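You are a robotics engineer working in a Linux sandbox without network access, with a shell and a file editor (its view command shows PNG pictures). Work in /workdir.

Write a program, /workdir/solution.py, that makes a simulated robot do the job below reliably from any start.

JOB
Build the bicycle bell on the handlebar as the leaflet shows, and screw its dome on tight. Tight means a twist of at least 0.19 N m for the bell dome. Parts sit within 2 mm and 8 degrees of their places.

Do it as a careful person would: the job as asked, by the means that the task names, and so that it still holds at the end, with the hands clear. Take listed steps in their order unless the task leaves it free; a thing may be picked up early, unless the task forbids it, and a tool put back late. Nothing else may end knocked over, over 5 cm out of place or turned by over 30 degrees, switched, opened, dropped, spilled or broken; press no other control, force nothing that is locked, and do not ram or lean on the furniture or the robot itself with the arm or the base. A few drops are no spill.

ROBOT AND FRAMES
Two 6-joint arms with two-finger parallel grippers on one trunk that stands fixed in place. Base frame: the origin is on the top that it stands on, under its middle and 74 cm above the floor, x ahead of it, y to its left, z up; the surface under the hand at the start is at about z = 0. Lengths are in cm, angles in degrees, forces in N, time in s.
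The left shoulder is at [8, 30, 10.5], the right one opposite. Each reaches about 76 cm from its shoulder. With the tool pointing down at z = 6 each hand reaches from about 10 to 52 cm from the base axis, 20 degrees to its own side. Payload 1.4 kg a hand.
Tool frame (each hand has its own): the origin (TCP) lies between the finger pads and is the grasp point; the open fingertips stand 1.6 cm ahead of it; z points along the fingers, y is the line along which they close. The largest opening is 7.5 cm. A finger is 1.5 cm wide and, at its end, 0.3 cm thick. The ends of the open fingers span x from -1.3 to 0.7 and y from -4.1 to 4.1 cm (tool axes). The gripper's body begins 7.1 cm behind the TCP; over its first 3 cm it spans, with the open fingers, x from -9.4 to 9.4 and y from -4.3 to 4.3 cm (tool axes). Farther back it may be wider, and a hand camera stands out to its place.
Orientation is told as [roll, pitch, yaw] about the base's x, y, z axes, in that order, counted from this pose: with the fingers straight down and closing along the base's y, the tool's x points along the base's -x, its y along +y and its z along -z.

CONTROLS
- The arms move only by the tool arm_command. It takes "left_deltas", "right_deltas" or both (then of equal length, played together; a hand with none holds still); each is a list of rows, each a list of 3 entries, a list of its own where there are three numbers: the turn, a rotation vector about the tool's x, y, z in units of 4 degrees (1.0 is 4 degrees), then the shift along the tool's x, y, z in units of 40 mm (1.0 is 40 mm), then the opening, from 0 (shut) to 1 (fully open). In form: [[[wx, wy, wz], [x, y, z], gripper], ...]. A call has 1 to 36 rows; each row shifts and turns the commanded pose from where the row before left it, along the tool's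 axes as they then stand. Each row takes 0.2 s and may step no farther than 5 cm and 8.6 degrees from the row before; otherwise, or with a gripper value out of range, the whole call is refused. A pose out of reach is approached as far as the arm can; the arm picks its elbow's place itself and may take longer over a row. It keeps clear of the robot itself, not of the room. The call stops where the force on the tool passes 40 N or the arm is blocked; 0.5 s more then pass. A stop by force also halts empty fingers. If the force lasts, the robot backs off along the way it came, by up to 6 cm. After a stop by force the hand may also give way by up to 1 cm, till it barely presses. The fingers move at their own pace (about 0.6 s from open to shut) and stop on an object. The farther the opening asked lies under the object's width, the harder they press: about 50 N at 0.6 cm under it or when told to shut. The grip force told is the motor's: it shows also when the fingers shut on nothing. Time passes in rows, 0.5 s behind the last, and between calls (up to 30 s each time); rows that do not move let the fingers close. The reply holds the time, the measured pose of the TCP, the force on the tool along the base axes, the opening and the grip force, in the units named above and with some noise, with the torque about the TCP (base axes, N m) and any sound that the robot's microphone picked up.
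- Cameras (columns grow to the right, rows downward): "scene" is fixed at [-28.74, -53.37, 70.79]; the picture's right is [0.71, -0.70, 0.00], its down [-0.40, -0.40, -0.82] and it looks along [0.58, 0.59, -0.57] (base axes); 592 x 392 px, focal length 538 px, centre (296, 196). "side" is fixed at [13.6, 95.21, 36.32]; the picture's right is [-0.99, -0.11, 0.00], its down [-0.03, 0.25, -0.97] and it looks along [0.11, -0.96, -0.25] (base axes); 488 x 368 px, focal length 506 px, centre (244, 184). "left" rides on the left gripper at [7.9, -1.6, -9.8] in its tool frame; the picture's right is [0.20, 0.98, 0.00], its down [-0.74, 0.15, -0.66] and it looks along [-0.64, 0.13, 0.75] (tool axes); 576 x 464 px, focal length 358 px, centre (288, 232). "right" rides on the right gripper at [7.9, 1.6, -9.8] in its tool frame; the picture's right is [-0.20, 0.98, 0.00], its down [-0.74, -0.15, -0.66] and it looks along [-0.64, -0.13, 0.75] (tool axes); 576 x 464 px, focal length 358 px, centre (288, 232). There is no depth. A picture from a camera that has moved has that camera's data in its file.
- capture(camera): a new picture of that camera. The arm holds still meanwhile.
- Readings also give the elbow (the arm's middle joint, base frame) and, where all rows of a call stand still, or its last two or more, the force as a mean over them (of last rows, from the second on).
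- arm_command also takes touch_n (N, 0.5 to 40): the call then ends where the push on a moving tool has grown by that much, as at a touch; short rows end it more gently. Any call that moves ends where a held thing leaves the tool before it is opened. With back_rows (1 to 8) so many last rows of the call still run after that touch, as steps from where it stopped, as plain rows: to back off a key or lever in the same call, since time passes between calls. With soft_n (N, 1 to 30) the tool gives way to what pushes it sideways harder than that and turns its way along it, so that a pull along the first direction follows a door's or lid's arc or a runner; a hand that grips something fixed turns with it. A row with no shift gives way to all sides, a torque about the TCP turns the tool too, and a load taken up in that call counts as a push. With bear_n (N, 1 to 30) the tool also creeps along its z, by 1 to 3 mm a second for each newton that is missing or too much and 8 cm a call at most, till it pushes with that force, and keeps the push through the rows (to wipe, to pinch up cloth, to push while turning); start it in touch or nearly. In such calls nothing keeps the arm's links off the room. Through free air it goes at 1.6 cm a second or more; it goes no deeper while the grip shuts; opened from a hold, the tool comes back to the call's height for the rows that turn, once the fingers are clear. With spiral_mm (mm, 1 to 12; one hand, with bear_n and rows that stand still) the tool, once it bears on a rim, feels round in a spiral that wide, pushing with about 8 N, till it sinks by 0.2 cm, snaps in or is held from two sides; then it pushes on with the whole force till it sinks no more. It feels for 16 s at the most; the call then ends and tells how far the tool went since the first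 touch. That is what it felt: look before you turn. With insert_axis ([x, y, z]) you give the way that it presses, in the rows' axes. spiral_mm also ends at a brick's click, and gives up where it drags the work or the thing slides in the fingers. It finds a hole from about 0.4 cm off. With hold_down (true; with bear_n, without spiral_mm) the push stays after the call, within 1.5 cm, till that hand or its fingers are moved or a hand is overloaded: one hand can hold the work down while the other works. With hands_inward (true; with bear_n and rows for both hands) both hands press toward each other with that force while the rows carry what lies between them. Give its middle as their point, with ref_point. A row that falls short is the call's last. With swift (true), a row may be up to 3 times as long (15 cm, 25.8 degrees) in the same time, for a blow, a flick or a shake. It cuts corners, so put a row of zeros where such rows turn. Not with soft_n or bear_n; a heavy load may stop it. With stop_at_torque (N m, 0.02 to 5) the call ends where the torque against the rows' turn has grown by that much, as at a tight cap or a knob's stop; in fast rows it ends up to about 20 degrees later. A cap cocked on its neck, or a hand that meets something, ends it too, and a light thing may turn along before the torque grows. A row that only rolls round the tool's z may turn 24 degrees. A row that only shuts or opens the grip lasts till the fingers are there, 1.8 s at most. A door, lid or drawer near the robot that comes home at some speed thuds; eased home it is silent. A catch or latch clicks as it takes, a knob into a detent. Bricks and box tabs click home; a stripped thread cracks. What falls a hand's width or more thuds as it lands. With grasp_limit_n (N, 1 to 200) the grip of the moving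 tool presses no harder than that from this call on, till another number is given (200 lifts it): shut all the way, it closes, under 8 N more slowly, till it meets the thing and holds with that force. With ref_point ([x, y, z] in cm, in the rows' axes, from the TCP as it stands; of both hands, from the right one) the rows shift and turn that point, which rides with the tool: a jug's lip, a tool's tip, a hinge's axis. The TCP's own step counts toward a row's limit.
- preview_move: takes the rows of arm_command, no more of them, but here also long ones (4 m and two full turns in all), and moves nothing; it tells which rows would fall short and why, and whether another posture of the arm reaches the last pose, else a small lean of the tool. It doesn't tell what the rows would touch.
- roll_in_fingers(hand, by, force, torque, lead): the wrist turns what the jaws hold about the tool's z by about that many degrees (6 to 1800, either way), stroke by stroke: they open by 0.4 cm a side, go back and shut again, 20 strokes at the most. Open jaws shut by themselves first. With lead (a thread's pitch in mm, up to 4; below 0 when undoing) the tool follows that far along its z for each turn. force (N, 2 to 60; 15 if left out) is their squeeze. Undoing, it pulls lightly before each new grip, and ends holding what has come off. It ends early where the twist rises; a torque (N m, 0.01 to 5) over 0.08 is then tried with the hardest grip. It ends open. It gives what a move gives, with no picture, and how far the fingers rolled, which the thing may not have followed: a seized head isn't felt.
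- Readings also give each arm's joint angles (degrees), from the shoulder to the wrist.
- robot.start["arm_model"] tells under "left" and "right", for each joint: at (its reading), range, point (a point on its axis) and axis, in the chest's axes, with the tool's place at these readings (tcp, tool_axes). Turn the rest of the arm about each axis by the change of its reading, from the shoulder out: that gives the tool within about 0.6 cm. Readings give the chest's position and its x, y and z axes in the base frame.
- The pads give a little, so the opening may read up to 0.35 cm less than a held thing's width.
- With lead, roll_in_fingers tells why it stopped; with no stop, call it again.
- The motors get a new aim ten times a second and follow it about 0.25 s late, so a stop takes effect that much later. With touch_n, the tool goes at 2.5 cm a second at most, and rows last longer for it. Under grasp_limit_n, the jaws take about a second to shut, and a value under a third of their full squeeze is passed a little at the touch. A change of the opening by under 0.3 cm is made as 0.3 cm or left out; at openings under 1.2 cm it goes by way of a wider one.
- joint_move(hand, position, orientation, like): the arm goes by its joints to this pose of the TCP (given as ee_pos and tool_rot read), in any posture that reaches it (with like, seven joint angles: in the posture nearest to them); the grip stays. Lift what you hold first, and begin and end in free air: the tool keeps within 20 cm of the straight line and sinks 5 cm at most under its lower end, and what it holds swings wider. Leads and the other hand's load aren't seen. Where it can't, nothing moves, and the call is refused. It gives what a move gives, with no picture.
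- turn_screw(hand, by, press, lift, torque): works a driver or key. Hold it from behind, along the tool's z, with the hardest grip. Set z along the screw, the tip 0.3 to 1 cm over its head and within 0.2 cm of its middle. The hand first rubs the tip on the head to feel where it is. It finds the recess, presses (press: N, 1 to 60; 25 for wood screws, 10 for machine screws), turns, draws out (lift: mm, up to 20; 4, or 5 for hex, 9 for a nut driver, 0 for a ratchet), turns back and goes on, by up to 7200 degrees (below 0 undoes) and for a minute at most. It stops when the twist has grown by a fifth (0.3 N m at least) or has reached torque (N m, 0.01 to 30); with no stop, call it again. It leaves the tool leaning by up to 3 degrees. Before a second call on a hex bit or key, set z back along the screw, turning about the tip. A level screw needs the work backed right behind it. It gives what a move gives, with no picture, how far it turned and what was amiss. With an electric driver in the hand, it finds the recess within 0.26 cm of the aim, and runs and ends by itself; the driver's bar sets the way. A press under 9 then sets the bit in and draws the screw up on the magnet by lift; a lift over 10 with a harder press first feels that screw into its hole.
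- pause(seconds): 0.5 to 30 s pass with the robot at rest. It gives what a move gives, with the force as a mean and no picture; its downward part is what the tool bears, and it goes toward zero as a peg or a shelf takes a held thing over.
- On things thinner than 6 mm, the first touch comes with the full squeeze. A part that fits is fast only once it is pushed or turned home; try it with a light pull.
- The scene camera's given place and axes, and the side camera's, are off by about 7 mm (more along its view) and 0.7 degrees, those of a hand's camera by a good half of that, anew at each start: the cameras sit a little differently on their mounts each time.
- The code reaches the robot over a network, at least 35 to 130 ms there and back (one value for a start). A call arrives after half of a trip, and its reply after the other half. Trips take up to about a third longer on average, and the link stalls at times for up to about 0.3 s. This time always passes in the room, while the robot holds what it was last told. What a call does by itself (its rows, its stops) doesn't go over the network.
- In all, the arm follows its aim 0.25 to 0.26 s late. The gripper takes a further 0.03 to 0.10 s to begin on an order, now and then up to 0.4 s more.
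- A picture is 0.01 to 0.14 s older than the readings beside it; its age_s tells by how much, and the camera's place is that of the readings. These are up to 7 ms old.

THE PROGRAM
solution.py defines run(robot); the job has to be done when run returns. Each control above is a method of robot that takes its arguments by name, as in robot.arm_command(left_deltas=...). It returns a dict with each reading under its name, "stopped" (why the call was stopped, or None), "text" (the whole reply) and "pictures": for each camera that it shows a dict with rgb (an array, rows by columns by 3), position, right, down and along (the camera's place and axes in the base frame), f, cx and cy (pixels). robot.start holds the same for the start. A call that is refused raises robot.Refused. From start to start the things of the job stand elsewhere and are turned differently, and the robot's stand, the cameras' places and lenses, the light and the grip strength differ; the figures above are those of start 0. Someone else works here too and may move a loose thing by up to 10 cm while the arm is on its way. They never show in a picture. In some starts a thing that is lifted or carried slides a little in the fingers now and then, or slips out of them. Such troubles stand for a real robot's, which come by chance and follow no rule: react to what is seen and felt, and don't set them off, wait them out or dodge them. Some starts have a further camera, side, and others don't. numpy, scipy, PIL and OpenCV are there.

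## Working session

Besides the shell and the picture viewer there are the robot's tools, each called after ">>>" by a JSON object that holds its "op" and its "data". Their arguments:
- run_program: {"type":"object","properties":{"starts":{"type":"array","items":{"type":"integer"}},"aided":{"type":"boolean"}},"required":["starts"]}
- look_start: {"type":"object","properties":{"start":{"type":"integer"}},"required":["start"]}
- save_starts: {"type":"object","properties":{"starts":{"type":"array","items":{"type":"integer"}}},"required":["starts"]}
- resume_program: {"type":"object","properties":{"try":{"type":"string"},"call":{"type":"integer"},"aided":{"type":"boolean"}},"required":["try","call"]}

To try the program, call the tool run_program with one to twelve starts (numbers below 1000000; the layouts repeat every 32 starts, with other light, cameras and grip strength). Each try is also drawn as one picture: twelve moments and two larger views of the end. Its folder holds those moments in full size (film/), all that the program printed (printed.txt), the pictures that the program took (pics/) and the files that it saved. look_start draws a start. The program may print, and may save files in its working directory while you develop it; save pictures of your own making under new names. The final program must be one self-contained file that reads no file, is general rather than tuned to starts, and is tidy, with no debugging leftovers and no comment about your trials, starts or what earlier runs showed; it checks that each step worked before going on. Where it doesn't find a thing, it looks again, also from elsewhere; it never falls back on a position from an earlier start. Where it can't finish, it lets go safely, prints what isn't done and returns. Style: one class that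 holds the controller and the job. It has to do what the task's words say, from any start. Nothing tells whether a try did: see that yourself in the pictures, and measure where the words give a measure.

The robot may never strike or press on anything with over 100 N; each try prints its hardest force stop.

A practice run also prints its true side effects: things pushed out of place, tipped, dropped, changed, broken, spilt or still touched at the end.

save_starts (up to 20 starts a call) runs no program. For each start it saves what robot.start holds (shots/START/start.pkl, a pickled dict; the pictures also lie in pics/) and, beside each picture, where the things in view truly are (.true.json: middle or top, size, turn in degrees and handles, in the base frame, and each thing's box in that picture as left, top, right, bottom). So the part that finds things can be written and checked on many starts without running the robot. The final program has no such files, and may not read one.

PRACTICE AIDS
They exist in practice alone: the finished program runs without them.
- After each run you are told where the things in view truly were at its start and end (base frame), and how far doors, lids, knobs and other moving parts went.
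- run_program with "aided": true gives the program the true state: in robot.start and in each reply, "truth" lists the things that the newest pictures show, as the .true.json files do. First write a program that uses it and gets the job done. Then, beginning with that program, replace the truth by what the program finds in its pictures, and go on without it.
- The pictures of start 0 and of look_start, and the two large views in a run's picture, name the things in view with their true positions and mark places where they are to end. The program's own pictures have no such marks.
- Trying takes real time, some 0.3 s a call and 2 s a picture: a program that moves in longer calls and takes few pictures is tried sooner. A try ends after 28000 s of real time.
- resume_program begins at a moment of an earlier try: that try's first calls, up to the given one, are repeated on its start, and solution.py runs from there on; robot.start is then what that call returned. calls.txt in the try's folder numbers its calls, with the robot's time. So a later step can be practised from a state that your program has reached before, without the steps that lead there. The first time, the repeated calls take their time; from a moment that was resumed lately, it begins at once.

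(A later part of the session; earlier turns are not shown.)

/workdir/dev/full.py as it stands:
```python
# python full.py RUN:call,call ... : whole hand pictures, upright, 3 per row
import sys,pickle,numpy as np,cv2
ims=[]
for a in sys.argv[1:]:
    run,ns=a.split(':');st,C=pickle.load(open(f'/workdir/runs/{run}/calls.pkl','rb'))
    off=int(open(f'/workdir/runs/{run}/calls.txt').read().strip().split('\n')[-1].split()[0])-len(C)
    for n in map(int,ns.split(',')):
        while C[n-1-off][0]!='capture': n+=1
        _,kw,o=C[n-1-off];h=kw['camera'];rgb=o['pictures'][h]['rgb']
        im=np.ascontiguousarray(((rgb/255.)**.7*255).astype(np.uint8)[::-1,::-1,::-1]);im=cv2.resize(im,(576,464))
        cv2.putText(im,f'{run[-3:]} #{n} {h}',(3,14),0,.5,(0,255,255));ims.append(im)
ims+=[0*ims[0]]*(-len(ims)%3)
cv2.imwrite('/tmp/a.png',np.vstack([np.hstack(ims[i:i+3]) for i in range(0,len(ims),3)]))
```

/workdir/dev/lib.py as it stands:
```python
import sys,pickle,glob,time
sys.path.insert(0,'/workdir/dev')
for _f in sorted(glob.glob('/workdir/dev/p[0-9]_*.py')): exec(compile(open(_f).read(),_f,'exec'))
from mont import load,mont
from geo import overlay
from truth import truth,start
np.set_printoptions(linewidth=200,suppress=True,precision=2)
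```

```bash
cd /workdir/dev; sed -n 420,880p p5_job.py
```

```text
            if sum(pic.shows_bell for pic in pics if pic.hand == hand) < 3:
                self.aim(hand, self.stance(hand, 25, 0, 24, 55))
                outlooks.append(self.look(hand))
                self.arms[hand].mount = camera_on_tool(outlooks[-1])
                for radius, bearing, roll in ((24, 30, 0), (26, 60, 0), (30, 55, -70), (30, 35, 70), (28, 40, 110)):
                    self.aim(hand, self.stance(hand, radius, bearing + turn, 15, 0, roll))
                    pics.append(self.look(hand))
                    self.sight('board', pics[-1])
                    pics[-1].shows_bell = self.sight('bell', pics[-1])
                self.calibrate()
                for pic in pics:
                    pic.shows_bell = pic.shows_bell or self.sight('bell', self.repose(pic))
                self.calibrate()
        if 'bell' not in self.places:
            raise Failure('the base of the bell is not to be seen')
        bell, (across, along) = self.places['bell'], BENCH
        self.places['leaflet'] = find_leaflet(
            [picture(self.robot.start['pictures']['scene']), *map(self.repose, outlooks + pics)], bell)
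        walls = ((across + 50, -49), (across + 50, 49), (0, along + 55), (0, -along - 55))
        self.fixtures = shape(self.fixtures,
                              *[prism(oblong(50, 50, at=at), -10, 90, 'plain', T=bell, step=50) for at in walls])
        self.table = carry(bell, np.mgrid[-across:across:3, -along:along:3, -6:-5].reshape(3, -1).T)
        unseen = np.prod([1 - .85 * self.in_view(pic.hand, pic.tool) for pic in pics], 0) * self.near(bell, 25)
        self.find(['board'], unseen * self.near(bell @ pose(shift=Y * 25), 10))
        for name in PARTS:
            best = 0
            for pic in pics:
                if best < 1.25 * LOOKS[name].match:
                    best = self.spot(name, pic, least=best) or best
        self.find(PARTS, unseen)
        return True

    # -- planning

    def efforts(self, hand, name, poses, slacks):
        """How awkward each grasp is on a part in each of these poses and like yaws; the more so if it was tried.

        The joints' limits, the tilt, the room beside the fingers, and the camera's sight and room count.
        """
        part, arm = PARTS[name], self.arms[hand]
        tools = (poses[:, None] @ pose(np.outer(part.alike, Z)))[:, :, None] @ part.grasps.tools
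        tilt, effort = angle(tools[..., :3, 2], -Z), np.full(tools.shape[:3], np.inf)
        for width in set(part.grasps.widths):
            k = (tilt < 45) & (part.grasps.widths == width) & (norm(tools[..., :3, 3] - arm.foot, axis=-1) < 60)
            if k.any():
                hovers = shifted(tools[k], Z * HOVER), drawn(tools[k], HOVER)
                spare = inverse(arm, np.array([tools[k], *hovers]))[1].min(0)
                k[k], spare = spare > 3, spare[spare > 3] - 1.5
                places, way = poses[np.nonzero(k)[0]], np.array([tools[k], drawn(tools[k], RISE)])
                room = np.min([hand_room(inv(places) @ way, width + SLACK, [(SHAPES[name], np.eye(4))], 1.2),
                               *[self.room(hand, way, width + slack, name, enough=1.2) for slack in slacks]], (0, 1))
                eyes = [carry(drawn(tools[k], back), arm.mount[:3, 3]) for back in (1, HOVER)]
                blind = sum(hidden(self.placed(name), eye, places[:, :3, 3] + Z * .7, .2) for eye in eyes)
                effort[k] = (2 / spare + (tilt[k] / 35) ** 2 + np.exp(np.minimum(-room / .1, 20))
                             + 4 * blind * (places[:, 2, 3] < 4))
        repeats = self.repeats(tools)
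        return effort + repeats * (np.minimum(effort, 5) + repeats / 2)

    def rate(self, name, poses, *slacks):
        """The same for both hands and the best of the like yaws, and the part's poses in that yaw."""
        poses = np.array(poses)
        effort = np.array([self.efforts(hand, name, poses, slacks) for hand in HANDS])
        return effort.min(2), poses[:, None] @ pose(np.multiply.outer(np.take(PARTS[name].alike, effort.argmin(2)), Z))

    def free_spots(self, name):
        """Free spots on the table: two that both hands reach, and one for each."""
        spots = np.mgrid[10:44:1.5, -40:40:1.5, 0:1].reshape(3, -1).T
        columns = spots[:, None] + np.outer((.5, 2, 5), Z)
        free = np.minimum(clearance(columns, self.placed(name), 12), norm(spots, axis=1) - 8)
        strain = [np.maximum(np.abs(norm(spots - arm.foot, axis=1) - 32) - 7, 0) for arm in self.arms.values()]
        chosen = []
        for needed in ((1, 1), (1, 1), (1, 0), (0, 1)):
            ease = np.sqrt(free.clip(0)) - .15 * (needed @ np.array(strain)) - .005 * np.abs(spots[:, 1])
            chosen.append(spots[ease.argmax()])
            free = free * (norm(spots - chosen[-1], axis=1) > 4)
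        return chosen

    def drag_efforts(self, hand, name, tools, opening, shift):
        """How awkward it is to slide the fingers to each of these poses from so far off, and back with the part."""
        ways = shifted(tools, np.outer((0, .5, 1), shift)[:, None] + Z * .3)
        ways = np.r_[ways, [drawn(ways[-1], back) for back in (RISE, HOVER)]]
        effort = self.repeats(tools) + (angle(tools[:, :3, 2], -Z) / 50) ** 2
        for step, width in ((0, 1), *product(range(len(ways)), [opening])):
            k = effort < 60
            effort[k] += np.exp(np.minimum(-self.room(hand, ways[step, k], width, name, enough=1) / .1, 20))
        k = effort < 60
        if k.any():
            effort[k] += 2 / inverse(self.arms[hand], ways[:, k])[1].min(0).clip(.01)
        return effort

    def resting_place(self, hand):
        """A free spot for the held part, which lies upright there if the grasp allows."""
        arm, name = self.arms[hand], self.arms[hand].held.name
        spins = pose(np.outer(PARTS[name].alike, Z))
        lays = np.concatenate([lying(name, rest) @ spins for rest in LOOKS[name].rests])
        lay = lays[np.maximum(angle((lays @ inv(arm.held.T))[:, :3, 2], -Z), 38).argmin()]
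        places = np.array([pose(Z * yaw, spot) @ lay for spot in self.free_spots(name) for yaw in range(0, 360, 15)])
        tools = places @ inv(arm.held.T)
        spare = np.minimum(inverse(arm, tools)[1], inverse(arm, shifted(tools, Z * HOVER))[1])
        room = self.room(hand, tools, arm.held.width + RELEASE, enough=1)
        return places[(np.minimum(spare, 12) + 20 * room + np.repeat((4, 4, 0, 0), len(places) // 4)).argmax()]

    def plan(self, name):
        """The first leg of the easiest way to the seat.

        The part may be put down to be taken anew, or handed over in the air to be turned upright.
        Returns None if there is no way.
        """
        part = PARTS[name]
        stops = [self.places[name], self.places['bell'] @ part.seat]
        ratings = [self.rate(name, stops[:1], SLACK), self.rate(name, stops[1:], 0, RELEASE)]
        for detour in (False, True):
            if detour:
                stops += [pose(Z * yaw, spot) for spot in self.free_spots(name)
                          for yaw in range(0, LOOKS[name].yaws, 30)]
                ratings.append(self.rate(name, stops[2:], SLACK))
            effort, places = (np.concatenate(rated, 1) for rated in zip(*ratings))
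            effort[:, 1, ~part.grasps.seats] = np.inf
            to_go = np.where(np.arange(len(stops)) == 1, 0, np.inf)
            for _ in range(3 * detour):
                to_go = np.minimum(to_go, 1 + (effort + (effort + to_go[:, None]).min(1, keepdims=True)).min((0, 2)))
            total = effort[:, :1] + effort + to_go[:, None]
            total[:, 0] = np.inf
            if total.min() < 2.5:
                break
        for h, g in zip(*np.unravel_index(effort[:, 0].argsort(axis=None)[:40], effort[:, 0].shape)):
            if effort[h, 0, g] + 5 < total.min():
                handing = takeovers(name, part.grasps.tools[g], part.grasps.widths[g])[2]
                total[h, 0, g] = effort[h, 0, g] + 5 + 2 * np.sort(handing)[:5].mean() ** 2
        if total.min() > 40:
            self.say('no plan', total.min(), effort[:, 0].min())  # dbg
            return None
        h, stop, g = np.unravel_index(total.argmin(), total.shape)
        self.say('plan', name, HANDS[h], 'stop', stop, 'total', total.min(), 'efforts', effort[h, 0, g], effort[h, stop, g], 'pick', twist(places[h, 0, g] @ part.grasps.tools[g] @ inv(DOWN)), 'put', twist(places[h, stop, g] @ part.grasps.tools[g] @ inv(DOWN)), 'w', part.grasps.widths[g])  # dbg
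        return NS(hand=HANDS[h], width=part.grasps.widths[g], grasp=part.grasps.tools[g], goal=places[h, stop, g],
                  taking=inv(stops[0]) @ places[h, 0, g] @ part.grasps.tools[g], effort=effort[h, 0, g],
                  hands_over=stop == 0, seats=stop == 1)

    def pinches(self, name):
        """Yields rough grasps that can draw a part into the open: the effort, hand, opening, pose and shift.

        The fingers pass along the whole part, or only along its near end.
        """
        points, things = carry(self.places[name], SHAPES[name].points[::10]), self.placed(name)
        middle = np.r_[(points.min(0) + points.max(0))[:2] / 2, points[:, 2].min()]
        leans = pose(np.outer(np.linspace(-38, 38, 9), Y)) @ backed(DOWN, TIP)
        leans = shifted(leans, Z * (.1 - carry(leans, hull_points(0))[..., 2:].min(1)))
        leans = np.concatenate([shifted(leans, X * ahead) for ahead in np.arange(-3, 3.1, .5)])
        for frame, length, passed in product(pose(np.outer(range(0, 360, 15), Z), middle), (-7, -4, 4, 7), (9, 1.3)):
            ahead, aside, _ = (carry(inv(frame), points) * [np.sign(length), 1, 1]).T
            aside, shift = aside[ahead > ahead.max() - passed], frame[:3, 0] * length
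            tools = frame @ shifted(leans, Y * (aside.min() + aside.max()) / 2)
            x, _, z = np.moveaxis(carry(inv(tools), points), -1, 0)
            caught = (z < TIP) & (x < .5) & (x > np.interp(z, *FINGER[:, :2].T))
            opening = min(np.ptp(aside) + (1.5 if passed > 2 else 1), WIDEST)
            k = (caught.mean(1) > .04) & ~caught[:, ahead < ahead.max() - passed + .3].any(1)
            way = points + Z * .2 + np.outer(np.linspace(0, 1, 8), shift)[:, None]
            if k.any() and clearance(way, things).min() > 0:
                cramped = 6 - clearance(middle + shift + np.outer((0, 5), Z), things, 6)
                for hand, arm in self.arms.items():
                    effort = .15 / caught[k].mean(1) + self.drag_efforts(hand, name, tools[k], opening, shift)
                    strain = np.abs(norm(middle + shift - arm.foot) - 28) / 20
                    yield effort.min() + cramped / 2 + strain, hand, opening, tools[k][effort.argmin()], shift

    def meeting_efforts(self, giver, places, grasps):
        """How awkward it is to hand the held part over in these poses, to these grasps."""
        tools = {giver: places @ inv(self.arms[giver].held.T), partner(giver): places @ grasps}
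        from_bell = norm(places[:, :2, 3] - self.places['bell'][:2, 3], axis=1)
        effort = places[:, 2, 3] / 8 + 2 * ramp(from_bell, 9, 3)
        for hand, T in tools.items():
            effort[(T[:, 2, 2] > .2) | (angle(T[:, :3, 2], places[:, :3, 3] - self.arms[hand].foot) > 110)] = np.inf
        for (hand, T), back in product(tools.items(), (0, APART)):
            free = effort < 1e4
            effort[free] += np.exp((6 - inverse(self.arms[hand], backed(T[free], back))[1]) / 6)
        for (hand, T), back in product(tools.items(), (0, APART)):
            free = effort < 1e4
            room = hand_room(backed(T[free], back), 4, [(self.fixtures, np.eye(4)), *self.placed()])
            effort[free] += np.exp(np.minimum((1.5 - room) / .5, 20))
        return effort

    def meeting(self, giver):
        """Where the other hand can take the held part over: its pose in the air, the grasp and the width."""
        held, dice = self.arms[giver].held, np.random.default_rng(0)
        grasps, widths, handing = takeovers(held.name, inv(held.T), held.width)
        giving, points = [(finger_shape(held.width), inv(held.T))], SHAPES[held.name].points[::20]
        eyes = carry(grasps, self.arms[partner(giver)].mount[:3, 3])
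        handing += [3 * hidden(giving, eye, points, 0).mean() for eye in eyes]
        k = dice.choice(np.flatnonzero(handing < handing.min() + .7), 20000)
        places = pose(Rotation.from_quat(dice.normal(size=(len(k), 4))).as_rotvec(degrees=True),
                      dice.uniform((14, -20, 5), (42, 20, 24), (len(k), 3)))
        for spread in (3, 2, 1, 0):
            effort = handing[k] + self.meeting_efforts(giver, places, grasps[k])
            best = np.repeat(effort.argsort()[:20], 40)
            k, places = k[best], nudged(places[best], spread * dice.normal(0, (5, 5, 5, 1, 1, 1), (len(best), 6)))
        self.say('meeting', effort.min(), handing[k[0]], places[0, :3, 3], *[(T[:3, 2].round(1), T[:3, 0].round(1)) for T in (places[0] @ inv(held.T), places[0] @ grasps[k[0]])], widths[k[0]])  # dbg
        if effort.min() > 100:
            raise Trouble(f'the {held.name} cannot be handed over')
        return places[0], grasps[k[0]], widths[k[0]]

    # -- handling

    def correct(self, pic, seen, known):
        """Takes the difference between where a thing is seen and where it is for the hand's error in this posture."""
        arm = self.arms[pic.hand]
        arm.drift = known @ inv(seen) @ arm.drift
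        self.repose(pic)

    def anchor(self, name, pic, spread):
        """Corrects the hand's place by the bell or the board; the greater the change, the clearer it has to show."""
        held, known = self.arms[pic.hand].held, self.places[name]
        screens = self.placed('bell', 'board', 'leaflet') + ([(SHAPES[held.name], pic.tool @ held.T)] if held else [])
        found = locate(SHAPES[name], known, pic, spread, screens)
        self.say('anchor', name, found.match, found.share, gap(found.T, known))  # dbg
        enough = .06 if self.is_on_pin('dome') else .15
        if found.match > LOOKS[name].match * np.clip(norm((found.T - known)[:3, 3]), .35, 1) and found.share > enough:
            self.correct(pic, found.T, known)
            return True

    def view_near(self, hand, place):
        """Takes a picture, and corrects the hand's place by the board and the bell where they are near a place."""
        pic, spread = self.look(hand), [.05, .05, .7, .5, .5, .1]
        for name in ('board', 'bell'):
            known = self.places.get(name)
            if known is not None and clearance(place[None, :3, 3], [(SHAPES[name], known)], 6) < 6:
                if not self.anchor(name, pic, spread) and name == 'board':  # it may have been moved
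                    del self.places[name]
                    self.spot(name, pic)
                    self.places.setdefault(name, known)
        return pic

    def check_hold(self, pic):
        """Measures how the part sits in the fingers, and tells whether it is to be seen there.

        How deep it sits is known better by touch than by a picture.
        """
        held, axes = self.arms[pic.hand].held, pic.tool[:3, :3]
        body, before, screens = in_hand(SHAPES[held.name]), pic.tool @ held.T, self.placed('leaflet', 'board')
        is_dome, loose = held.name == 'dome', [3, 8, 5, .3, .04, .015]
        tight = [.1, .3, .1, .1, .03, .01] if is_dome else [.5, 1, 2, .1, .03, .01]
        found = measure(body, pic, before, tight, loose, screens, axes)
        if is_dome:  # it is held deep enough to slide down without falling
            slid = max((measure(body, pic, shifted(before, -Z * drop), tight, loose, screens, axes)
                        for drop in (.2, .4, .6, .8, 1)), key=lambda found: found.match)
            found = slid if slid.match > found.match + .12 * (self.width(pic.hand) > held.width - .1) else found
        self.say('hold', held.name, found.note[:2], gap(inv(pic.tool) @ found.T, held.T), self.robot.true(held.name, found.T, pic))  # dbg
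        if found.match < .6 * due_match(held.name, before):
            tip = carry(pic.tool, Z * TIP)
            starts = [pose(axis * turn, tip) @ shifted(before, -tip)
                      for axis in (axes[:, 1], before[:3, 2]) for turn in range(-48, 49, 12)]
            moved = max((fit(body, slide(body, T, pic, 20, screens)[1], pic, [3, 10, 10, .5, .05, .04], WIDE[2:],
                             screens, T, axes) for T in starts), key=lambda found: found.match)
            self.say('moved?', moved.match, gap(inv(pic.tool) @ moved.T, held.T))  # dbg
            found = moved if moved.match > found.match + .12 else found
        self.robot.show(pic, [(held.name, found.T), ('bell', self.places['bell'])], 'hold')  # dbg
        held.T = inv(pic.tool) @ found.T
        return found.match > .4 * due_match(held.name, before)

    def measure_again(self, name, pic):
        """Brings a loose part's place up to date by a picture from near by. Returns where it shows in that."""
        before, look = self.places[name], LOOKS[name]
        found = measure(SHAPES[name], pic, before, [1, 1, 10, 1, 1, .1], [8, 8, 10, 1, 1, .4],
                        self.placed(name, 'board'))
        self.say('hover', name, found.note, found.share, gap(found.T, before))  # dbg
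        self.robot.show(pic, [(name, found.T)], 'hover')  # dbg
        others = [rest for rest in look.rests if angle(lying(name, rest)[2, :3], found.T[2, :3]) > 20]
        rests = others if found.match > .8 * look.match else None
        if self.spot(name, pic, rests, merit(found) + .03) or found.share < HIDDEN:
            return self.places[name]
        if found.match < .6 * due_match(name, before):
            raise Trouble(f'the {name} is no longer where it was')
        self.places[name] = self.grounded(name, found.T)
        return found.T

    def set_leaflet_back(self, name):
        """Takes the leaflet to stand farther back if a part lies where its front foot was thought to be."""
        leaflets = self.places['leaflet'] @ pose(shift=np.outer(np.arange(0, 2.6, .1), X))
        points = carry(inv(leaflets) @ self.places[name], SHAPES[name].points[::10])
        self.places['leaflet'] = leaflets[(clearance(points, [(SHAPES['leaflet'], np.eye(4))]) > .1).argmax()]

    def drag(self, name, bearable):
        """Pinches a part anyhow and draws it along the table into the open; False if the effort isn't bearable.

        If a last look shows the part at another place than was thought, the hand only draws back.
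        """
        effort, hand, opening, tool, shift = min(self.pinches(name), key=lambda way: way[0], default=[np.inf] * 5)
        self.say('drag', name, effort, bearable, hand, opening, shift, twist(tool @ inv(DOWN)) if effort < 99 else '')  # dbg
        if effort > bearable:
            return False
        before, outside = self.places[name], shifted(tool, shift + Z * .3)
        self.tried.append(tool)
        self.arms[hand].opening = opening
        self.go(hand, drawn(outside, HOVER))
        self.view_near(hand, tool)
        self.feel_height(hand, shifted(tool, shift))
        try:
            self.skim(hand, drawn(outside, RISE), outside, shifted(tool, unit(shift) * 3.5 + Z * .3))
            self.measure_again(name, self.view_near(hand, tool))
            off = (self.places[name] - before)[:3, 3] * [1, 1, 0]
            if norm(off) > .7:
                return True
            self.skim(hand, shifted(tool, off + Z * .3))
            self.lower(hand, shifted(tool, off), .6)
            self.robot.capture(camera=hand)  # dbg
            self.grip(hand, 0, grasp_limit_n=7)
            self.say('dragging', self.width(hand), gap(tool, self.tool(hand)))  # dbg
            self.places[name] = shifted(self.places[name], shift * (self.width(hand) > .1))
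            self.move(hand, shifted(self.tool(hand), shift + Z * .2), .5)
            self.grip(hand, opening)
        finally:
            self.follow(hand, through([self.tool(hand), outside, drawn(outside, RISE), drawn(outside, HOVER)], .7))
        self.find_again(name)
        return True

    def close_in(self, name):
        """Brings an open hand over a part, following it if it isn't where it was. Returns the leg of its way."""
        for looks in range(6):
            self.set_leaflet_back(name)
            leg, before = self.plan(name), self.places[name]
            effort = leg.effort * (not self.over_bell(before)) if leg else 120
            if effort > 4 and not looks:
                self.find_again(name)
                continue
            if effort > 4 and self.drag(name, effort / 2):
                continue
            if not leg:
                raise Trouble(f'the {name} lies out of reach')
            self.tried.append(before @ leg.taking)
            self.arms[leg.hand].opening = opening = min(leg.width + SLACK, WIDEST)
            self.go(leg.hand, drawn(before @ leg.taking, HOVER))
            pic = self.view_near(leg.hand, before)
            seen, place = self.measure_again(name, pic), self.places[name]
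            self.correct(pic, pose(shift=seen[:3, 3]), pose(shift=place[:3, 3]))
            room, planned = self.room(leg.hand, np.array([place, before]) @ leg.taking, opening, name)
            miss = gap(place, before)
            if norm(miss[:3]) < 10 and norm(miss[3:]) < 1.5 and room > min(planned, 0) - .1:
                return leg
        raise Trouble(f'the {name} could not be measured')

    def feel_height(self, hand, tool):
        """Learns the hand's true height by touching the nearest flat and free spot with the open fingertips.

        A large error is believed only when a touch at another spot bears it out.
        """
        arm, width, errors = self.arms[hand], self.width(hand), []
        lowest, hover = min(carry(tool, hull_points(width)), key=lambda point: point[2]), drawn(tool, HOVER)
        asides = np.mgrid[-5:5.1:.5, -5:5.1:.5, 0:1].reshape(3, -1).T
        shifts = np.concatenate([asides + Z * (level - lowest[2]) for level in (0, BOARD_TOP)])
        ground = [(self.fixtures, np.eye(4)), *self.placed('bell', 'leaflet', *PARTS)]
        shifts = shifts[(clearance((lowest + shifts - Z * .5)[:, None], ground) < -.45) & (shifts[:, 2] > -2.5)
                        & (inverse(arm, shifted(hover, shifts * [1, 1, 0]))[1] > 2)
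                        & (self.room(hand, shifted(tool, shifts + Z * .5), width, enough=1.2) > .2)
                        & (hand_room(shifted(tool, shifts), width, self.placed('board'), 1.2) > .15)]
        while len(shifts) and len(errors) < 3:
            shift = min(shifts, key=norm)
            way = [hover, *shifted(np.array([hover, drawn(tool, CLOSE)]), shift * [1, 1, 0]),
                   drawn(shifted(tool, shift), RISE)]
            is_free = self.room(hand, through(way, .5), width, enough=1.2).min() > .2
            shifts = shifts[norm(shifts - shift, axis=1) > 2.5 * is_free]
            if is_free:
                self.follow(hand, through(way[:3], .7))
                self.settle(hand, way[2], .12, 3)
                self.move(hand, way[3], .4)
                error = -self.lower(hand, shifted(tool, shift), .9)
                self.say('touch', shift, error, 'drift', twist(arm.drift))  # dbg
                is_right = abs(error) < .4 or abs(error) < 1.2 and any(abs(error - other) < .15 for other in errors)
                arm.drift = shifted(arm.drift, Z * error * is_right)
                if norm(shift[:2]) or not is_right:
                    self.follow(hand, through([self.tool(hand), *way[::-1]], .8))
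                if is_right:
                    return
                errors.append(error)
        self.say('no touch')  # dbg

    def pinch(self, hand, width):
        """Shuts the fingers, and tells whether they have met something of this width."""
        self.grip(hand, max(width - .9, 0), grasp_limit_n=200)
        self.say('grip', self.width(hand), self.reading[hand + '_finger_force'])  # dbg
        return abs(self.width(hand) + .15 - width) < .3

    def take(self, name, leg):
        """Comes down round a part and shuts the fingers on it."""
        hand, tool = leg.hand, self.places[name] @ leg.taking
        self.move(hand, shifted(tool, Z * .6), .4)
        if norm(gap(tool, self.tool(hand))[3:5]) > .6:
            raise Trouble(f'the hand does not get to the {name}')
        if self.lower(hand, tool) > (.55 if self.over_bell(tool) and not self.is_on_pin(name) else .3):
            raise Trouble(f'a finger has come down on something by the {name}')
        if not self.pinch(hand, leg.width):
            raise Trouble(f'the fingers missed the {name}')
        off = twist(inv(self.tool(hand)) @ tool) * [0, 1, 0, 1, 0, 1]
        self.say('off', off)  # dbg
        self.arms[hand].held = NS(name=name, width=self.width(hand), T=pose(off[:3], off[3:]) @ inv(leg.grasp))
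        del self.places[name]

    def pick(self, name):
        """Takes a part up, and returns the leg of its way that the grasp is meant for."""
        leg = self.close_in(name)
        hand, before = leg.hand, self.places[name]
        self.feel_height(hand, before @ leg.taking)
        self.move(hand, drawn(before @ leg.taking, CLOSE), .5)
        pic = self.look(hand)
        found = measure(in_hand(SHAPES[name]), pic, before, [.5, .5, 5, .5, .5, .01], [8, 8, 5, .5, .5, .02],
                        self.placed(name, 'board'))
        self.say('close', name, found.note[:2], found.share, gap(found.T, before))  # dbg
        self.robot.show(pic, [(name, found.T)], 'close'); self.say('true', self.robot.true(name, found.T, pic))  # dbg
        if found.share > HIDDEN:
            if found.match < .7 * due_match(name, before):
                raise Trouble(f'the {name} is not between the fingers')
            self.places[name] = found.T
        self.take(name, leg)
        self.draw_back(hand)
        return leg

    def over_bell(self, T):
        return norm((T - self.places['bell'])[:2, 3]) < 5 and T[2, 3] > TABLE_TO_FLOOR - 1

    def find_again(self, name):
        """Looks for a part anew, first where it was last known to be. At worst, the best glimpse is followed up."""
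        bell, self.glimpses = self.places['bell'], []
        self.last_known[name] = self.places.pop(name, self.last_known[name])
        if not self.over_bell(self.last_known[name]):
            self.find([name], .02 + self.near(self.last_known[name], 7))
        if name not in self.places:
            self.places[name] = bell @ PARTS[name].seat
            try:
                is_found = any(self.inspect(name, pic) or self.spot(name, pic) or self.spot_astray(name, pic)
                               for pic in self.views_of(name))
            except Trouble:
                is_found = False
            if not is_found:
                del self.places[name]
                self.find([name], .02 + self.near(bell, 7))
        if name not in self.places:
            if max(map(merit, self.glimpses), default=0) < .6 * LOOKS[name].match:
                raise Failure(f'the {name} is nowhere to be seen')
            self.places[name] = self.grounded(name, max(self.glimpses, key=merit).T)
            self.say('glimpse', name, max(map(merit, self.glimpses)), twist(self.places[name]))  # dbg

    def let_go(self, hand):
        """Opens the fingers as far as there is room for, so that they don't drag the part along, and draws back."""
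        arm, tool = self.arms[hand], self.tool(hand)
        openings = self.width(hand) + .15 + np.linspace(RELEASE, 3 * RELEASE, 5)
        room = np.minimum.accumulate([self.room(hand, tool, opening, enough=1) for opening in openings])
        self.places[arm.held.name], arm.held = tool @ arm.held.T, None
        self.grip(hand, openings[room > np.clip(room[0], .08, .15) - .01].max(initial=openings[0]))
        self.say('release', arm.opening - openings[0], room)  # dbg
        self.draw_back(hand)

    def put_down(self, hand, place):
        """Lays the held part at this place on the table."""
        held = self.arms[hand].held
        goal = place @ inv(held.T)
        self.go(hand, shifted(goal, Z * HOVER))
        self.check_hold(self.look(hand))
        if self.can_hold(hand, place):
            goal = place @ inv(held.T)
        goal = shifted(goal, -Z * carry(goal @ held.T, SHAPES[held.name].corners)[:, 2].min())
        self.move(hand, shifted(goal, Z * .8))
        self.lower(hand, goal, 1.)
        self.let_go(hand)
        self.places[held.name] = self.grounded(held.name, self.places[held.name])
```

```bash
cd /workdir/dev; sed -n 880,1330p p5_job.py
```

```text
        self.places[held.name] = self.grounded(held.name, self.places[held.name])

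    def view_partner(self, hand):
        """Corrects the hand's place by a picture of the other hand and of the part that it holds."""
        pic, other = self.look(hand), partner(hand)
        held, tool = self.arms[other].held, self.tool(other)
        body, fingers = in_hand(SHAPES[held.name]), finger_shape(self.width(other), inv(held.T))
        both, place = shape(body, fingers), tool @ held.T
        starts = [place, slide(both, place, pic, 36)[1], slide(body, place, pic, 36, [(fingers, place)])[1]]
        found = max((fit(both, T, pic, [1, 1, 1, .4, .4, .4], reaches, (), place)
                     for T in starts for reaches in (NARROW, WIDE)), key=lambda found: found.match)
        self.say('partner', found.match, found.share, gap(found.T, place))  # dbg
        if found.match > .25:
            self.correct(pic, found.T, place)
        found = measure(body, pic, place, [1, 1, 1, .05, .05, .05], [3, 3, 3, .2, .2, .2], [(fingers, place)])
        self.say('offered', found.note[:2], found.share, gap(found.T, place))  # dbg
        self.robot.show(pic, [(held.name, found.T), (fingers, place)], 'offered')  # dbg
        if found.match > .7 * LOOKS[held.name].match:
            self.correct(pic, found.T, place)

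    def hand_over(self, giver):
        """Passes the held part to the other hand, which lays it down upright."""
        taker, held = partner(giver), self.arms[giver].held
        self.check_hold(self.look(giver))
        place, grasp, width = self.meeting(giver)
        self.go(giver, place @ inv(held.T))
        self.check_hold(self.look(giver))
        place = self.tool(giver) @ held.T
        self.arms[taker].opening = min(width + SLACK, WIDEST)
        self.travel(taker, backed(place @ grasp, APART))
        for back in (HOVER, 1.8):
            self.settle(taker, backed(place @ grasp, back), .1, 2)
            self.view_partner(taker)
        self.robot.snapshot(self)  # dbg
        for back in (0, -.3):
            self.settle(taker, backed(place @ grasp, back), .1, 3)
            self.robot.capture(camera=taker)  # dbg
            if self.pinch(taker, width):
                break
            self.grip(taker, width + SLACK)
        else:
            raise Trouble(f'the other hand missed the {held.name}')
        taken = NS(name=held.name, width=self.width(taker), T=inv(self.tool(taker)) @ self.tool(giver) @ held.T)
        self.arms[taker].held, self.arms[giver].held = taken, None
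        self.grip(giver, held.width + .15 + RELEASE)
        self.move(giver, backed(self.tool(giver), APART), .7)
        if not self.holds(taker):
            raise Trouble(f'the {held.name} fell as it was handed over')
        self.put_down(taker, self.resting_place(taker))

    def miss(self, hand, goal):
        """The step that takes the held part to a pose on the bell, in the bell's frame."""
        return gap(goal, inv(self.places['bell']) @ self.tool(hand) @ self.arms[hand].held.T)

    def view_bell(self, hand):
        """Corrects the hand's place by a picture of the bell, and the hold on a part with it."""
        pic, held = self.look(hand), self.arms[hand].held
        hides_depth = held and held.name == 'dome' and -self.miss(hand, np.eye(4))[5] < POST_TOP - .3
        if not self.anchor('bell', pic, [.1, .1, .5, .3, .3, .005] if hides_depth else ADRIFT):
            raise Trouble('the base of the bell is not to be seen')
        if held and not self.check_hold(pic):
            raise Trouble(f'the {held.name} is not to be seen in the fingers')
        return pic

    def line_up(self, hand, seat, height, within):
        """Brings the held part over its seat by sight, its underside at this height over the bell's floor."""
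        held, over = self.arms[hand].held, shifted(seat, Z * (height - seat[2, 3]))
        for _ in range(4):
            if not self.can_hold(hand, self.places['bell'] @ seat):
                raise Trouble(f'the {held.name} has turned too far in the fingers')
            self.settle(hand, self.places['bell'] @ over @ inv(held.T), within * .7)
            self.view_bell(hand)
            miss = self.miss(hand, over)
            self.say('line up', height, miss)  # dbg
            if norm(miss[3:5]) < within and norm(miss[:3]) < 2:
                return
        if norm(miss[3:5]) > within + .25 or norm(miss[:3]) > 5:
            raise Trouble(f'the {held.name} could not be lined up')

    def on_pin(self, hand, seat):
        """Tells whether the held part has gone onto its pin.

        If it stands on the pin's top instead, its height there tells how far off its distance from the camera is.
        """
        pic, held = self.view_bell(hand), self.arms[hand].held
        miss, length = self.miss(hand, seat), PARTS[held.name].entry - seat[2, 3]
        sunk = length + miss[5]
        self.say('home?', miss)  # dbg
        if sunk > min(length / 2, .42):
            return miss[5] < .4 and norm(miss[3:5]) < .35
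        ray = (pic.tool @ held.T - pic.T)[:3, 3]
        held.T = inv(pic.tool) @ shifted(pic.tool @ held.T, ray * np.clip(sunk, -.5, .5) / ray[2])
        return False

    def come_over(self, hand, seat):
        """Brings the held part down beside the post, till it is just over its pin."""
        held, bell = self.arms[hand].held, self.places['bell']
        wide = shifted(seat, .4 * unit(seat[:3, 3] * [1, 1, 0]))
        self.go(hand, bell @ shifted(wide, Z * HOVER) @ inv(held.T))
        self.line_up(hand, wide, POST_TOP + .6, .2)
        self.move(hand, bell @ shifted(wide, Z * (PARTS[held.name].entry + .6 - seat[2, 3])) @ inv(held.T), .5)

    def come_down(self, hand, seat):
        """Lines the held part up with its pin and lowers it till it bears. Returns its height over the seat."""
        held = self.arms[hand].held
        self.line_up(hand, seat, PARTS[held.name].entry + .45, .07)
        self.robot.snapshot(self)  # dbg
        return self.lower(hand, self.places['bell'] @ seat @ inv(held.T), .5)

    def inspect(self, name, pic, *absent):
        """Measures how a part sits on its pin. Returns its turn and its height from the seat, or None if unseen.

        It doesn't count as seen there if it fits the picture clearly better when let off the pin.
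        """
        part, body, screens = PARTS[name], in_hand(SHAPES[name]), self.placed(name, *absent)
        if name == 'dome' and any(self.inspect(under, pic, name) for under in ('bridge', 'striker')):
            return None
        seats = self.places['bell'] @ part.seat @ pose(np.outer(part.alike, Z))
        seat = seats[norm(gap(seats, self.places[name])[:, :3], axis=1).argmin()]
        yaws = range(-80, 81, 20) if name in TURNING else (0,)
        starts = [shifted(seat, Z * height) @ pose(Z * yaw)
                  for height in np.arange(0, part.entry - part.seat[2, 3], .4) for yaw in yaws]
        found = max((fit(body, T, pic, [2, 2, 10, .02, .02, .15], WIDE[1:], screens) for T in starts),
                    key=lambda found: found.match * min(found.share, .2))
        off, astray = gap(found.T, seat), fit(body, found.T, pic, [20, 20, 20, .4, .4, .3], WIDE[2:] + NARROW, screens)
        self.say('inspect', name, found.match, found.share, off, astray.match)  # dbg
        self.robot.show(pic, [(name, found.T), ('bell', self.places['bell'])], 'seated')  # dbg
        is_possible = norm(off[3:5]) < .2 and (name == 'dome' or off[5] > -.25) and (name in TURNING or abs(off[2]) < 4)
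        if found.match > max(part.match, astray.match - .15) and found.share > .15 and is_possible:
            self.places[name] = nudged(seat, off * [0, 0, name in TURNING, 0, 0, off[5] > .15])
            return NS(seat=seat, turn=off[2] * (name in TURNING), height=off[5])

    def views_of(self, name):
        """Yields pictures of a part on the bell: from where the hand is, then from the places that show it best."""
        pic, place, views = self.look(self.active), self.places[name], []
        if self.anchor('bell', pic, ADRIFT):
            yield pic
        for hand, arm in self.arms.items():
            tools = pose(np.outer(range(0, 360, 30), Z), place[:3, 3] * [1, 1, 0] + Z * 14) @ DOWN
            for tool in tools[(inverse(arm, tools)[1] > 3) & (self.room(hand, tools, WIDEST) > 1)]:
                arm.lens.T = tool @ arm.mount
                share = edges(SHAPES[name], place, arm.lens, [(OPEN_HAND, tool), *self.placed(name)]).share
                views.append(NS(hand=hand, tool=tool, share=share))
        for _ in range(4):
            view = max(views, key=lambda view: view.share / (1 + self.repeats(view.tool)))
            self.aim(view.hand, view.tool)
            yield self.view_bell(view.hand)

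    def confirm(self, name):
        """Inspects a part till more pictures have shown it on its pin than not."""
        votes = 0
        for pic in self.views_of(name):
            found = self.inspect(name, pic)
            votes += 1 if found else -1
            if votes > 0:
                return found
        raise Trouble(f'the {name} is not on its pin')

    def take_seated(self, name, hand, taking, width):
        """Takes hold of a part that is on its pin."""
        tool = self.places[name] @ taking
        self.tried.append(tool)
        self.doubt_parts()
        self.arms[hand].opening = width + NEAR
        self.go(hand, drawn(tool, HOVER))
        for distance in (HOVER, 1.5):
            self.settle(hand, drawn(tool, distance), .08)
            self.view_bell(hand)
        self.take(name, NS(hand=hand, taking=taking, grasp=taking, width=width))

    def grasp_seated(self, name, goal):
        """Takes hold of a part on its pin in such a way that it can be moved to the goal. Returns the hand."""
        part, here = PARTS[name], self.places[name]
        effort = np.array([self.efforts(hand, name, np.array([here, goal]), (0, NEAR)).max(0) for hand in HANDS])
        h, spin, g = np.unravel_index((effort + 1.5 * ~part.grasps.seats).argmin(), effort.shape)
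        self.say('grasp seated', name, HANDS[h], effort.min(), part.grasps.widths[g])  # dbg
        if effort.min() > 30:
            raise Trouble(f'there is no room to take hold of the {name}')
        self.take_seated(name, HANDS[h], pose(Z * part.alike[spin]) @ part.grasps.tools[g], part.grasps.widths[g])
        return HANDS[h]

    def reseat(self, name, seat, anew):
        """Turns a part that is on its pin to its place and lets it down, or else puts it on anew."""
        here = self.places[name]
        hand = self.grasp_seated(name, seat)
        if anew:
            self.move(hand, shifted(self.tool(hand), Z * HOVER), .7)
            return self.fit_on(hand, seat)
        held, level = self.arms[hand].held, shifted(seat, Z * (here - seat)[2, 3])
        try:
            self.follow(hand, between(here, level, 1., 3.) @ inv(held.T))
            self.lower(hand, seat @ inv(held.T))
        finally:
            self.let_go(hand)

    def set_right(self, name):
        """Makes sure that a part sits down on its seat and points the right way."""
        was_high, is_topmost = False, name == self.assembled()[-1]
        for _ in range(5):
            found = self.confirm(name)
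            is_high = found.height > .17 and is_topmost
            if abs(found.turn) < (3.5 if is_topmost else 4.5) and not is_high:
                return
            self.reseat(name, found.seat, is_high and was_high)
            was_high = is_high and not was_high
        raise Trouble(f'the {name} does not stay in its place')

    def fit_on(self, hand, place):
        """Puts the held part on its pin and leaves it there."""
        held, seat = self.arms[hand].held, inv(self.places['bell']) @ place
        self.doubt_parts()
        self.come_over(hand, seat)
        for aside in (0, 0, .1, -.1, 0, .17, -.17):  # along the tool's x, of which its camera tells least
            self.come_down(hand, shifted(seat, aside * (seat @ inv(held.T))[:3, 0] * [1, 1, 0]))
            if self.on_pin(hand, seat):
                return self.let_go(hand)
            rise = self.miss(hand, seat)[5] + PARTS[held.name].entry + .75 - seat[2, 3]
            self.move(hand, shifted(self.tool(hand), Z * rise), .5)
        raise Trouble(f'the {held.name} would not go on')

    # -- screwing

    def stroke(self, hand, from_above=False):
        """The hand's poses on the dome, clockwise, over the longest arc that it can turn.

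        If it is to come from above, the arc begins where the arm reaches high enough for that.
        """
        arm, dome = self.arms[hand], PARTS['dome']
        tools = self.places['bell'] @ pose(np.outer(range(360, -360, -7), Z)) @ dome.seat @ dome.grasps.tools[0]
        low, lifted, high = (inverse(arm, shifted(tools, Z * height))[1] for height in (0, LIFT, HOVER))
        free = (np.minimum(low, lifted) > 4) & (self.room(hand, tools, 2 * DOME_RADIUS + NEAR, *PARTS) > 0)
        k = max(np.split(np.arange(len(tools)), np.flatnonzero(~free)), key=len)[1:]
        return tools[k[from_above * np.r_[np.minimum(high[k], 4), -90].argmax():]]

    def round_post(self, hand, turns):
        """The tool's poses when it is turned clockwise about the post by these angles."""
        bell = self.places['bell']
        return bell @ pose(np.outer(turns, -Z)) @ inv(bell) @ self.tool(hand)

    def is_fast(self, hand):
        """Tries with a light pull whether the held part is fast."""
        low, pulled = self.tool(hand)[2, 3], 0
        for _ in range(14):
            self.move(hand, shifted(self.tool(hand), Z * .25))
            if self.tool(hand)[2, 3] > low + .4:
                return False
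            pulled += .25 * (self.reading[hand + '_force'][2] < 0)
            if self.reading[hand + '_force'][2] < -5:
                break
        self.say('fast', pulled, self.tool(hand)[2, 3] - low, self.reading[hand + '_force'][2])  # dbg
        self.move(hand, shifted(self.tool(hand), -Z * pulled))
        return True

    def start_thread(self, hand, stroke):
        """Turns the dome a little while pressing it on the post, and makes sure that the thread has taken."""
        self.stay(hand, 2, bear_n=7)
        self.follow(hand, self.round_post(hand, 7 * np.arange(1, min(len(stroke), 15))), bear_n=7, stop_at_torque=.3)
        self.say('start', self.miss(hand, PARTS['dome'].seat)[3:], self.reading[hand + '_force'], self.reading[hand + '_wrist_torque'])  # dbg
        if not self.is_fast(hand):
            raise Trouble('the thread of the dome has not taken')

    def grip_anew(self, hand, stroke):
        """Opens the fingers, turns back, and grips the dome again."""
        self.grip(hand, 2 * DOME_RADIUS + NEAR)
        back = shifted(stroke[self.along(hand, stroke)::-1], Z * LIFT)
        self.follow(hand, np.r_[between(self.tool(hand), back[0], .5), back])
        self.settle(hand, stroke[0], .1, 3)
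        self.say('regrip', gap(stroke[0], self.tool(hand)))  # dbg
        self.grip(hand, 0, grasp_limit_n=25)
        if abs(self.width(hand) + .15 - 2 * DOME_RADIUS) > .4:
            raise Trouble('the fingers missed the dome')

    def tighten(self, hand):
        """Turns on in small steps, and tells whether the twist has got well over what is asked."""
        twists = [0]
        for _ in range(30):
            self.follow(hand, self.round_post(hand, [1.5] * 4))
            twists.append(self.reading[hand + '_wrist_torque'][2])
            self.dome_twist = np.mean(twists[-2:])
            if self.dome_twist >= 2 * TIGHT:
                self.say('twists', np.array(twists))  # dbg
                return True

    def set_dome_on(self, hand):
        """Sets the held dome on the post, and starts its thread."""
        stroke = self.stroke(hand, True)
        if len(stroke) < 5:
            raise Trouble(f'the {hand} hand cannot turn the dome')
        seat = inv(self.places['bell']) @ stroke[0] @ inv(PARTS['dome'].grasps.tools[0])
        self.doubt_parts()
        self.come_over(hand, seat)
        if self.come_down(hand, seat) > .6:
            raise Trouble('the dome rests on something')
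        self.start_thread(hand, stroke)

    def retake_dome(self):
        """Takes hold of the dome on the post, and makes sure that its thread has taken. Returns the hand."""
        hand = max(HANDS, key=lambda hand: len(self.stroke(hand, True)))
        stroke = self.stroke(hand, True)
        self.take_seated('dome', hand, inv(self.places['dome']) @ stroke[0], 2 * DOME_RADIUS)
        self.start_thread(hand, stroke)
        return hand

    def screw_tight(self, hand):
        """Screws the started dome down, stroke by stroke, and leaves it."""
        self.arms[hand].held, self.places['dome'] = None, self.places['bell'] @ PARTS['dome'].seat
        self.robot.snapshot(self)  # dbg
        stroke = self.stroke(hand)
        turned = 7 * self.along(hand, stroke)
        while turned < 6 * 360:
            self.grip_anew(hand, stroke)
            stopped = self.follow(hand, stroke[1:], stop_at_torque=.18)
            turned += 7 * max(self.along(hand, stroke), 4)
            self.say('stroke', turned, self.reading[hand + '_force'], self.reading[hand + '_wrist_torque'])  # dbg
            if stopped:
                self.grip_anew(hand, stroke)
                if self.tighten(hand):
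                    self.checked = set(PARTS) - {'lever'}
                    self.grip(hand, 2 * DOME_RADIUS + NEAR)
                    return self.draw_back(hand)
        raise Trouble('the dome does not get tight')

    # -- the job

    def is_on_pin(self, name):
        if name not in self.places:
            return False
        off = gap(self.places[name], self.places['bell'] @ PARTS[name].seat)
        return norm(off[3:5]) < .2 and abs(off[5]) < PARTS[name].entry and self.places[name][2, 2] > .95

    def assembled(self):
        """The parts that are on their pins, up to the first one that isn't."""
        return list(takewhile(self.is_on_pin, PARTS))

    def doubt_parts(self):
        """Has the parts on the bell checked again, as far as a tight dome doesn't shut them in."""
        self.checked -= {'lever'} if 'dome' in self.checked else set(PARTS)

    def check(self, name):
        if name != 'dome':
            self.set_right(name)
            self.checked |= {name, 'gear'} if name == 'bridge' else {name}  # the bridge keeps the gear on its pin
        else:
            self.screw_tight(self.retake_dome())

    def take_off(self, name):
        """Lays a part on the table that lies astray on the bell, or is in the way of an earlier one."""
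        if 'dome' in self.checked:
            raise Failure('the lever is not to be seen in its place under the dome')
        self.doubt_parts()
        if self.is_on_pin(name):
            hand = self.grasp_seated(name, self.places[name])
            self.move(hand, shifted(self.tool(hand), Z * HOVER), .7)
        else:
            hand = self.pick(name).hand
        self.put_down(hand, self.resting_place(hand))

    def advance(self, name):
        """Takes a part one leg nearer to its seat."""
        leg = self.pick(name)
        if leg.hands_over:
            self.hand_over(leg.hand)
        elif not leg.seats:
            self.put_down(leg.hand, leg.goal)
        elif name != 'dome':
            self.fit_on(leg.hand, leg.goal)
        else:
            self.set_dome_on(leg.hand)
            self.screw_tight(leg.hand)

    def proceed(self):
        """Does what is due next, and tells whether the job is done."""
        self.robot.snapshot(self)  # dbg
        for name in PARTS:
            if name not in self.places:
                self.find_again(name)
        on = self.assembled()
        missing = list(PARTS)[len(on):]
        due = ([(self.take_off, name) for name in missing[::-1] if self.over_bell(self.places[name])]
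               + [(self.check, name) for name in CHECKS if name in on and name not in self.checked]
               + [(self.advance, name) for name in missing])
        for step, name in due[:1]:
            self.say('==', step.__name__, name)  # dbg
            try:
                step(name)
            except TROUBLES:
                self.last_known[name] = self.places.pop(name, self.tool(self.active))
                self.doubt_parts()
                raise
        return not due

    def free_hands(self):
        """Draws the hands out of the work, and lays down what one of them still holds."""
        for hand, arm in sorted(self.arms.items(), key=lambda item: bool(item[1].held)):
            is_stuck = self.reading[hand + '_force'][2] < -12
            if is_stuck or not self.holds(hand):
                arm.held = None
            if not arm.parked:
                if not arm.held:
                    self.grip(hand, self.width(hand) + .15 + RELEASE)
                if self.arms[partner(hand)].held:
                    self.move(hand, backed(self.tool(hand), HOVER), .7)
                elif self.tool(hand)[2, 3] < 12:
                    self.draw_back(hand)
            if arm.held:
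                self.put_down(hand, self.resting_place(hand))

    def persist(self, step, tries):
        """Repeats a step till it tells that it is through. A trouble costs three tries, and the hands are freed."""
        trouble = None
        while tries > 0:
            try:
                if trouble:
                    self.free_hands()
                if step():
                    return
                trouble, tries = None, tries - 1
            except TROUBLES as caught:
                self.say('TROUBLE', caught if isinstance(caught, Trouble) else __import__('traceback').format_exc())  # dbg
                trouble, tries = caught, tries - 3
        raise Failure(trouble or 'the parts do not stay in their places')

    def withdraw(self):
        self.free_hands()
        for hand in sorted(HANDS, key=lambda hand: hand != self.active):
            self.park(hand)
        return True

    def build(self):
        try:
            if not self.places:  # dbg
                for hand in HANDS:  # dedent
                    self.move(hand, shifted(self.tool(hand), [-10, 0, 3]), 3)  # dedent
                self.persist(self.survey, 9)  # dedent
            self.persist(self.proceed, 100)
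            print(f'The bell is built; the twist on its dome was read as {self.dome_twist:.2f} N m.')
        except (Failure, Trouble) as failure:
            undone = [f'{"check" if name in self.assembled() else "fit"} the {name}'
                      for name in PARTS if name not in self.checked]
            print(f'Stopped: {failure}. Still to do: {", ".join(undone)}.')
        try:
            self.persist(self.withdraw, 9)
        except Failure as failure:
            print(f'The hands are not clear: {failure}.')


def run(robot):
    robot = __import__('logged').Logged(robot, globals())  # dbg
    try:  # dbg
        BellBuilder(robot).build()  # dedent
    finally: robot.save()  # dbg
```

```bash
cd /workdir/dev; cat h1.py | head -60; ls ../runs/054_start716 | tr '\n' ' ' | cut -c1-600; echo; python full.py 054_start716:110,114,115,155
```

```text
# free-depth scatter of holds in logged runs
from lib import *
import os
def replay(run):
    st,C=pickle.load(open(f'/workdir/runs/{run}/calls.pkl','rb'))
    return st,C
def builder(run,n):
    b=object.__new__(BellBuilder);vars(b).update(pickle.load(open(f'/workdir/runs/{run}/state{n}.pkl','rb')));return b
def states(run): return sorted(int(f.split('state')[-1][:-4]) for f in glob.glob(f'/workdir/runs/{run}/state*.pkl'))
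def pic_at(b,C,n):
    _,kw,o=C[n-1];h=kw['camera'];k=n-1
    while C[k][0] in('capture','preview_move'): k-=1
    b.reading=C[k][2];b.robot=NS(capture=lambda camera:o,show=lambda *a:None,say=lambda *a:None);p=b.look(h);p.rgb=o['pictures'][h]['rgb'];return p
_b=builder
def builder(run,n):
    b=_b(run,n)
    for k,v in dict(tried=[],glimpses=[],last_known=np.eye(4)).items(): vars(b).setdefault(k,v)
    b.say=lambda *a:print('   ',*[np.round(x,2) if isinstance(x,(float,np.floating,np.ndarray)) else x for x in a])
    return b
_b2=builder
def builder(run,n):
    b=_b2(run,n)
    if not hasattr(b.arms['left'],'tinge'):
        st=replay(run)[0]
        for h in HANDS: b.arms[h].tinge=tinge_of(st['pictures'][h])
    return b
_b3=builder
def builder(run,n):
    b=_b3(run,n)
    for a in b.arms.values(): vars(a).setdefault('balks',[])
    return b
calls.pkl calls.txt film film.png final.pkl log.txt pics printed.txt show0.png show1.png show2.png show3.png show4.png show5.png solution.py state1020.pkl state1027.pkl state104.pkl state1083.pkl state1090.pkl state1092.pkl state1139.pkl state115.pkl state119.pkl state1278.pkl state1403.pkl state1408.pkl state1457.pkl state1461.pkl state158.pkl state1592.pkl state1597.pkl state1633.pkl state167.pkl state1770.pkl state1827.pkl state1903.pkl state1954.pkl state198.pkl state205.pkl state237.pkl state244.pkl state28.pkl state284.pkl state299.pkl state328.pkl state339.pkl state434.pkl state446.pkl 
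```

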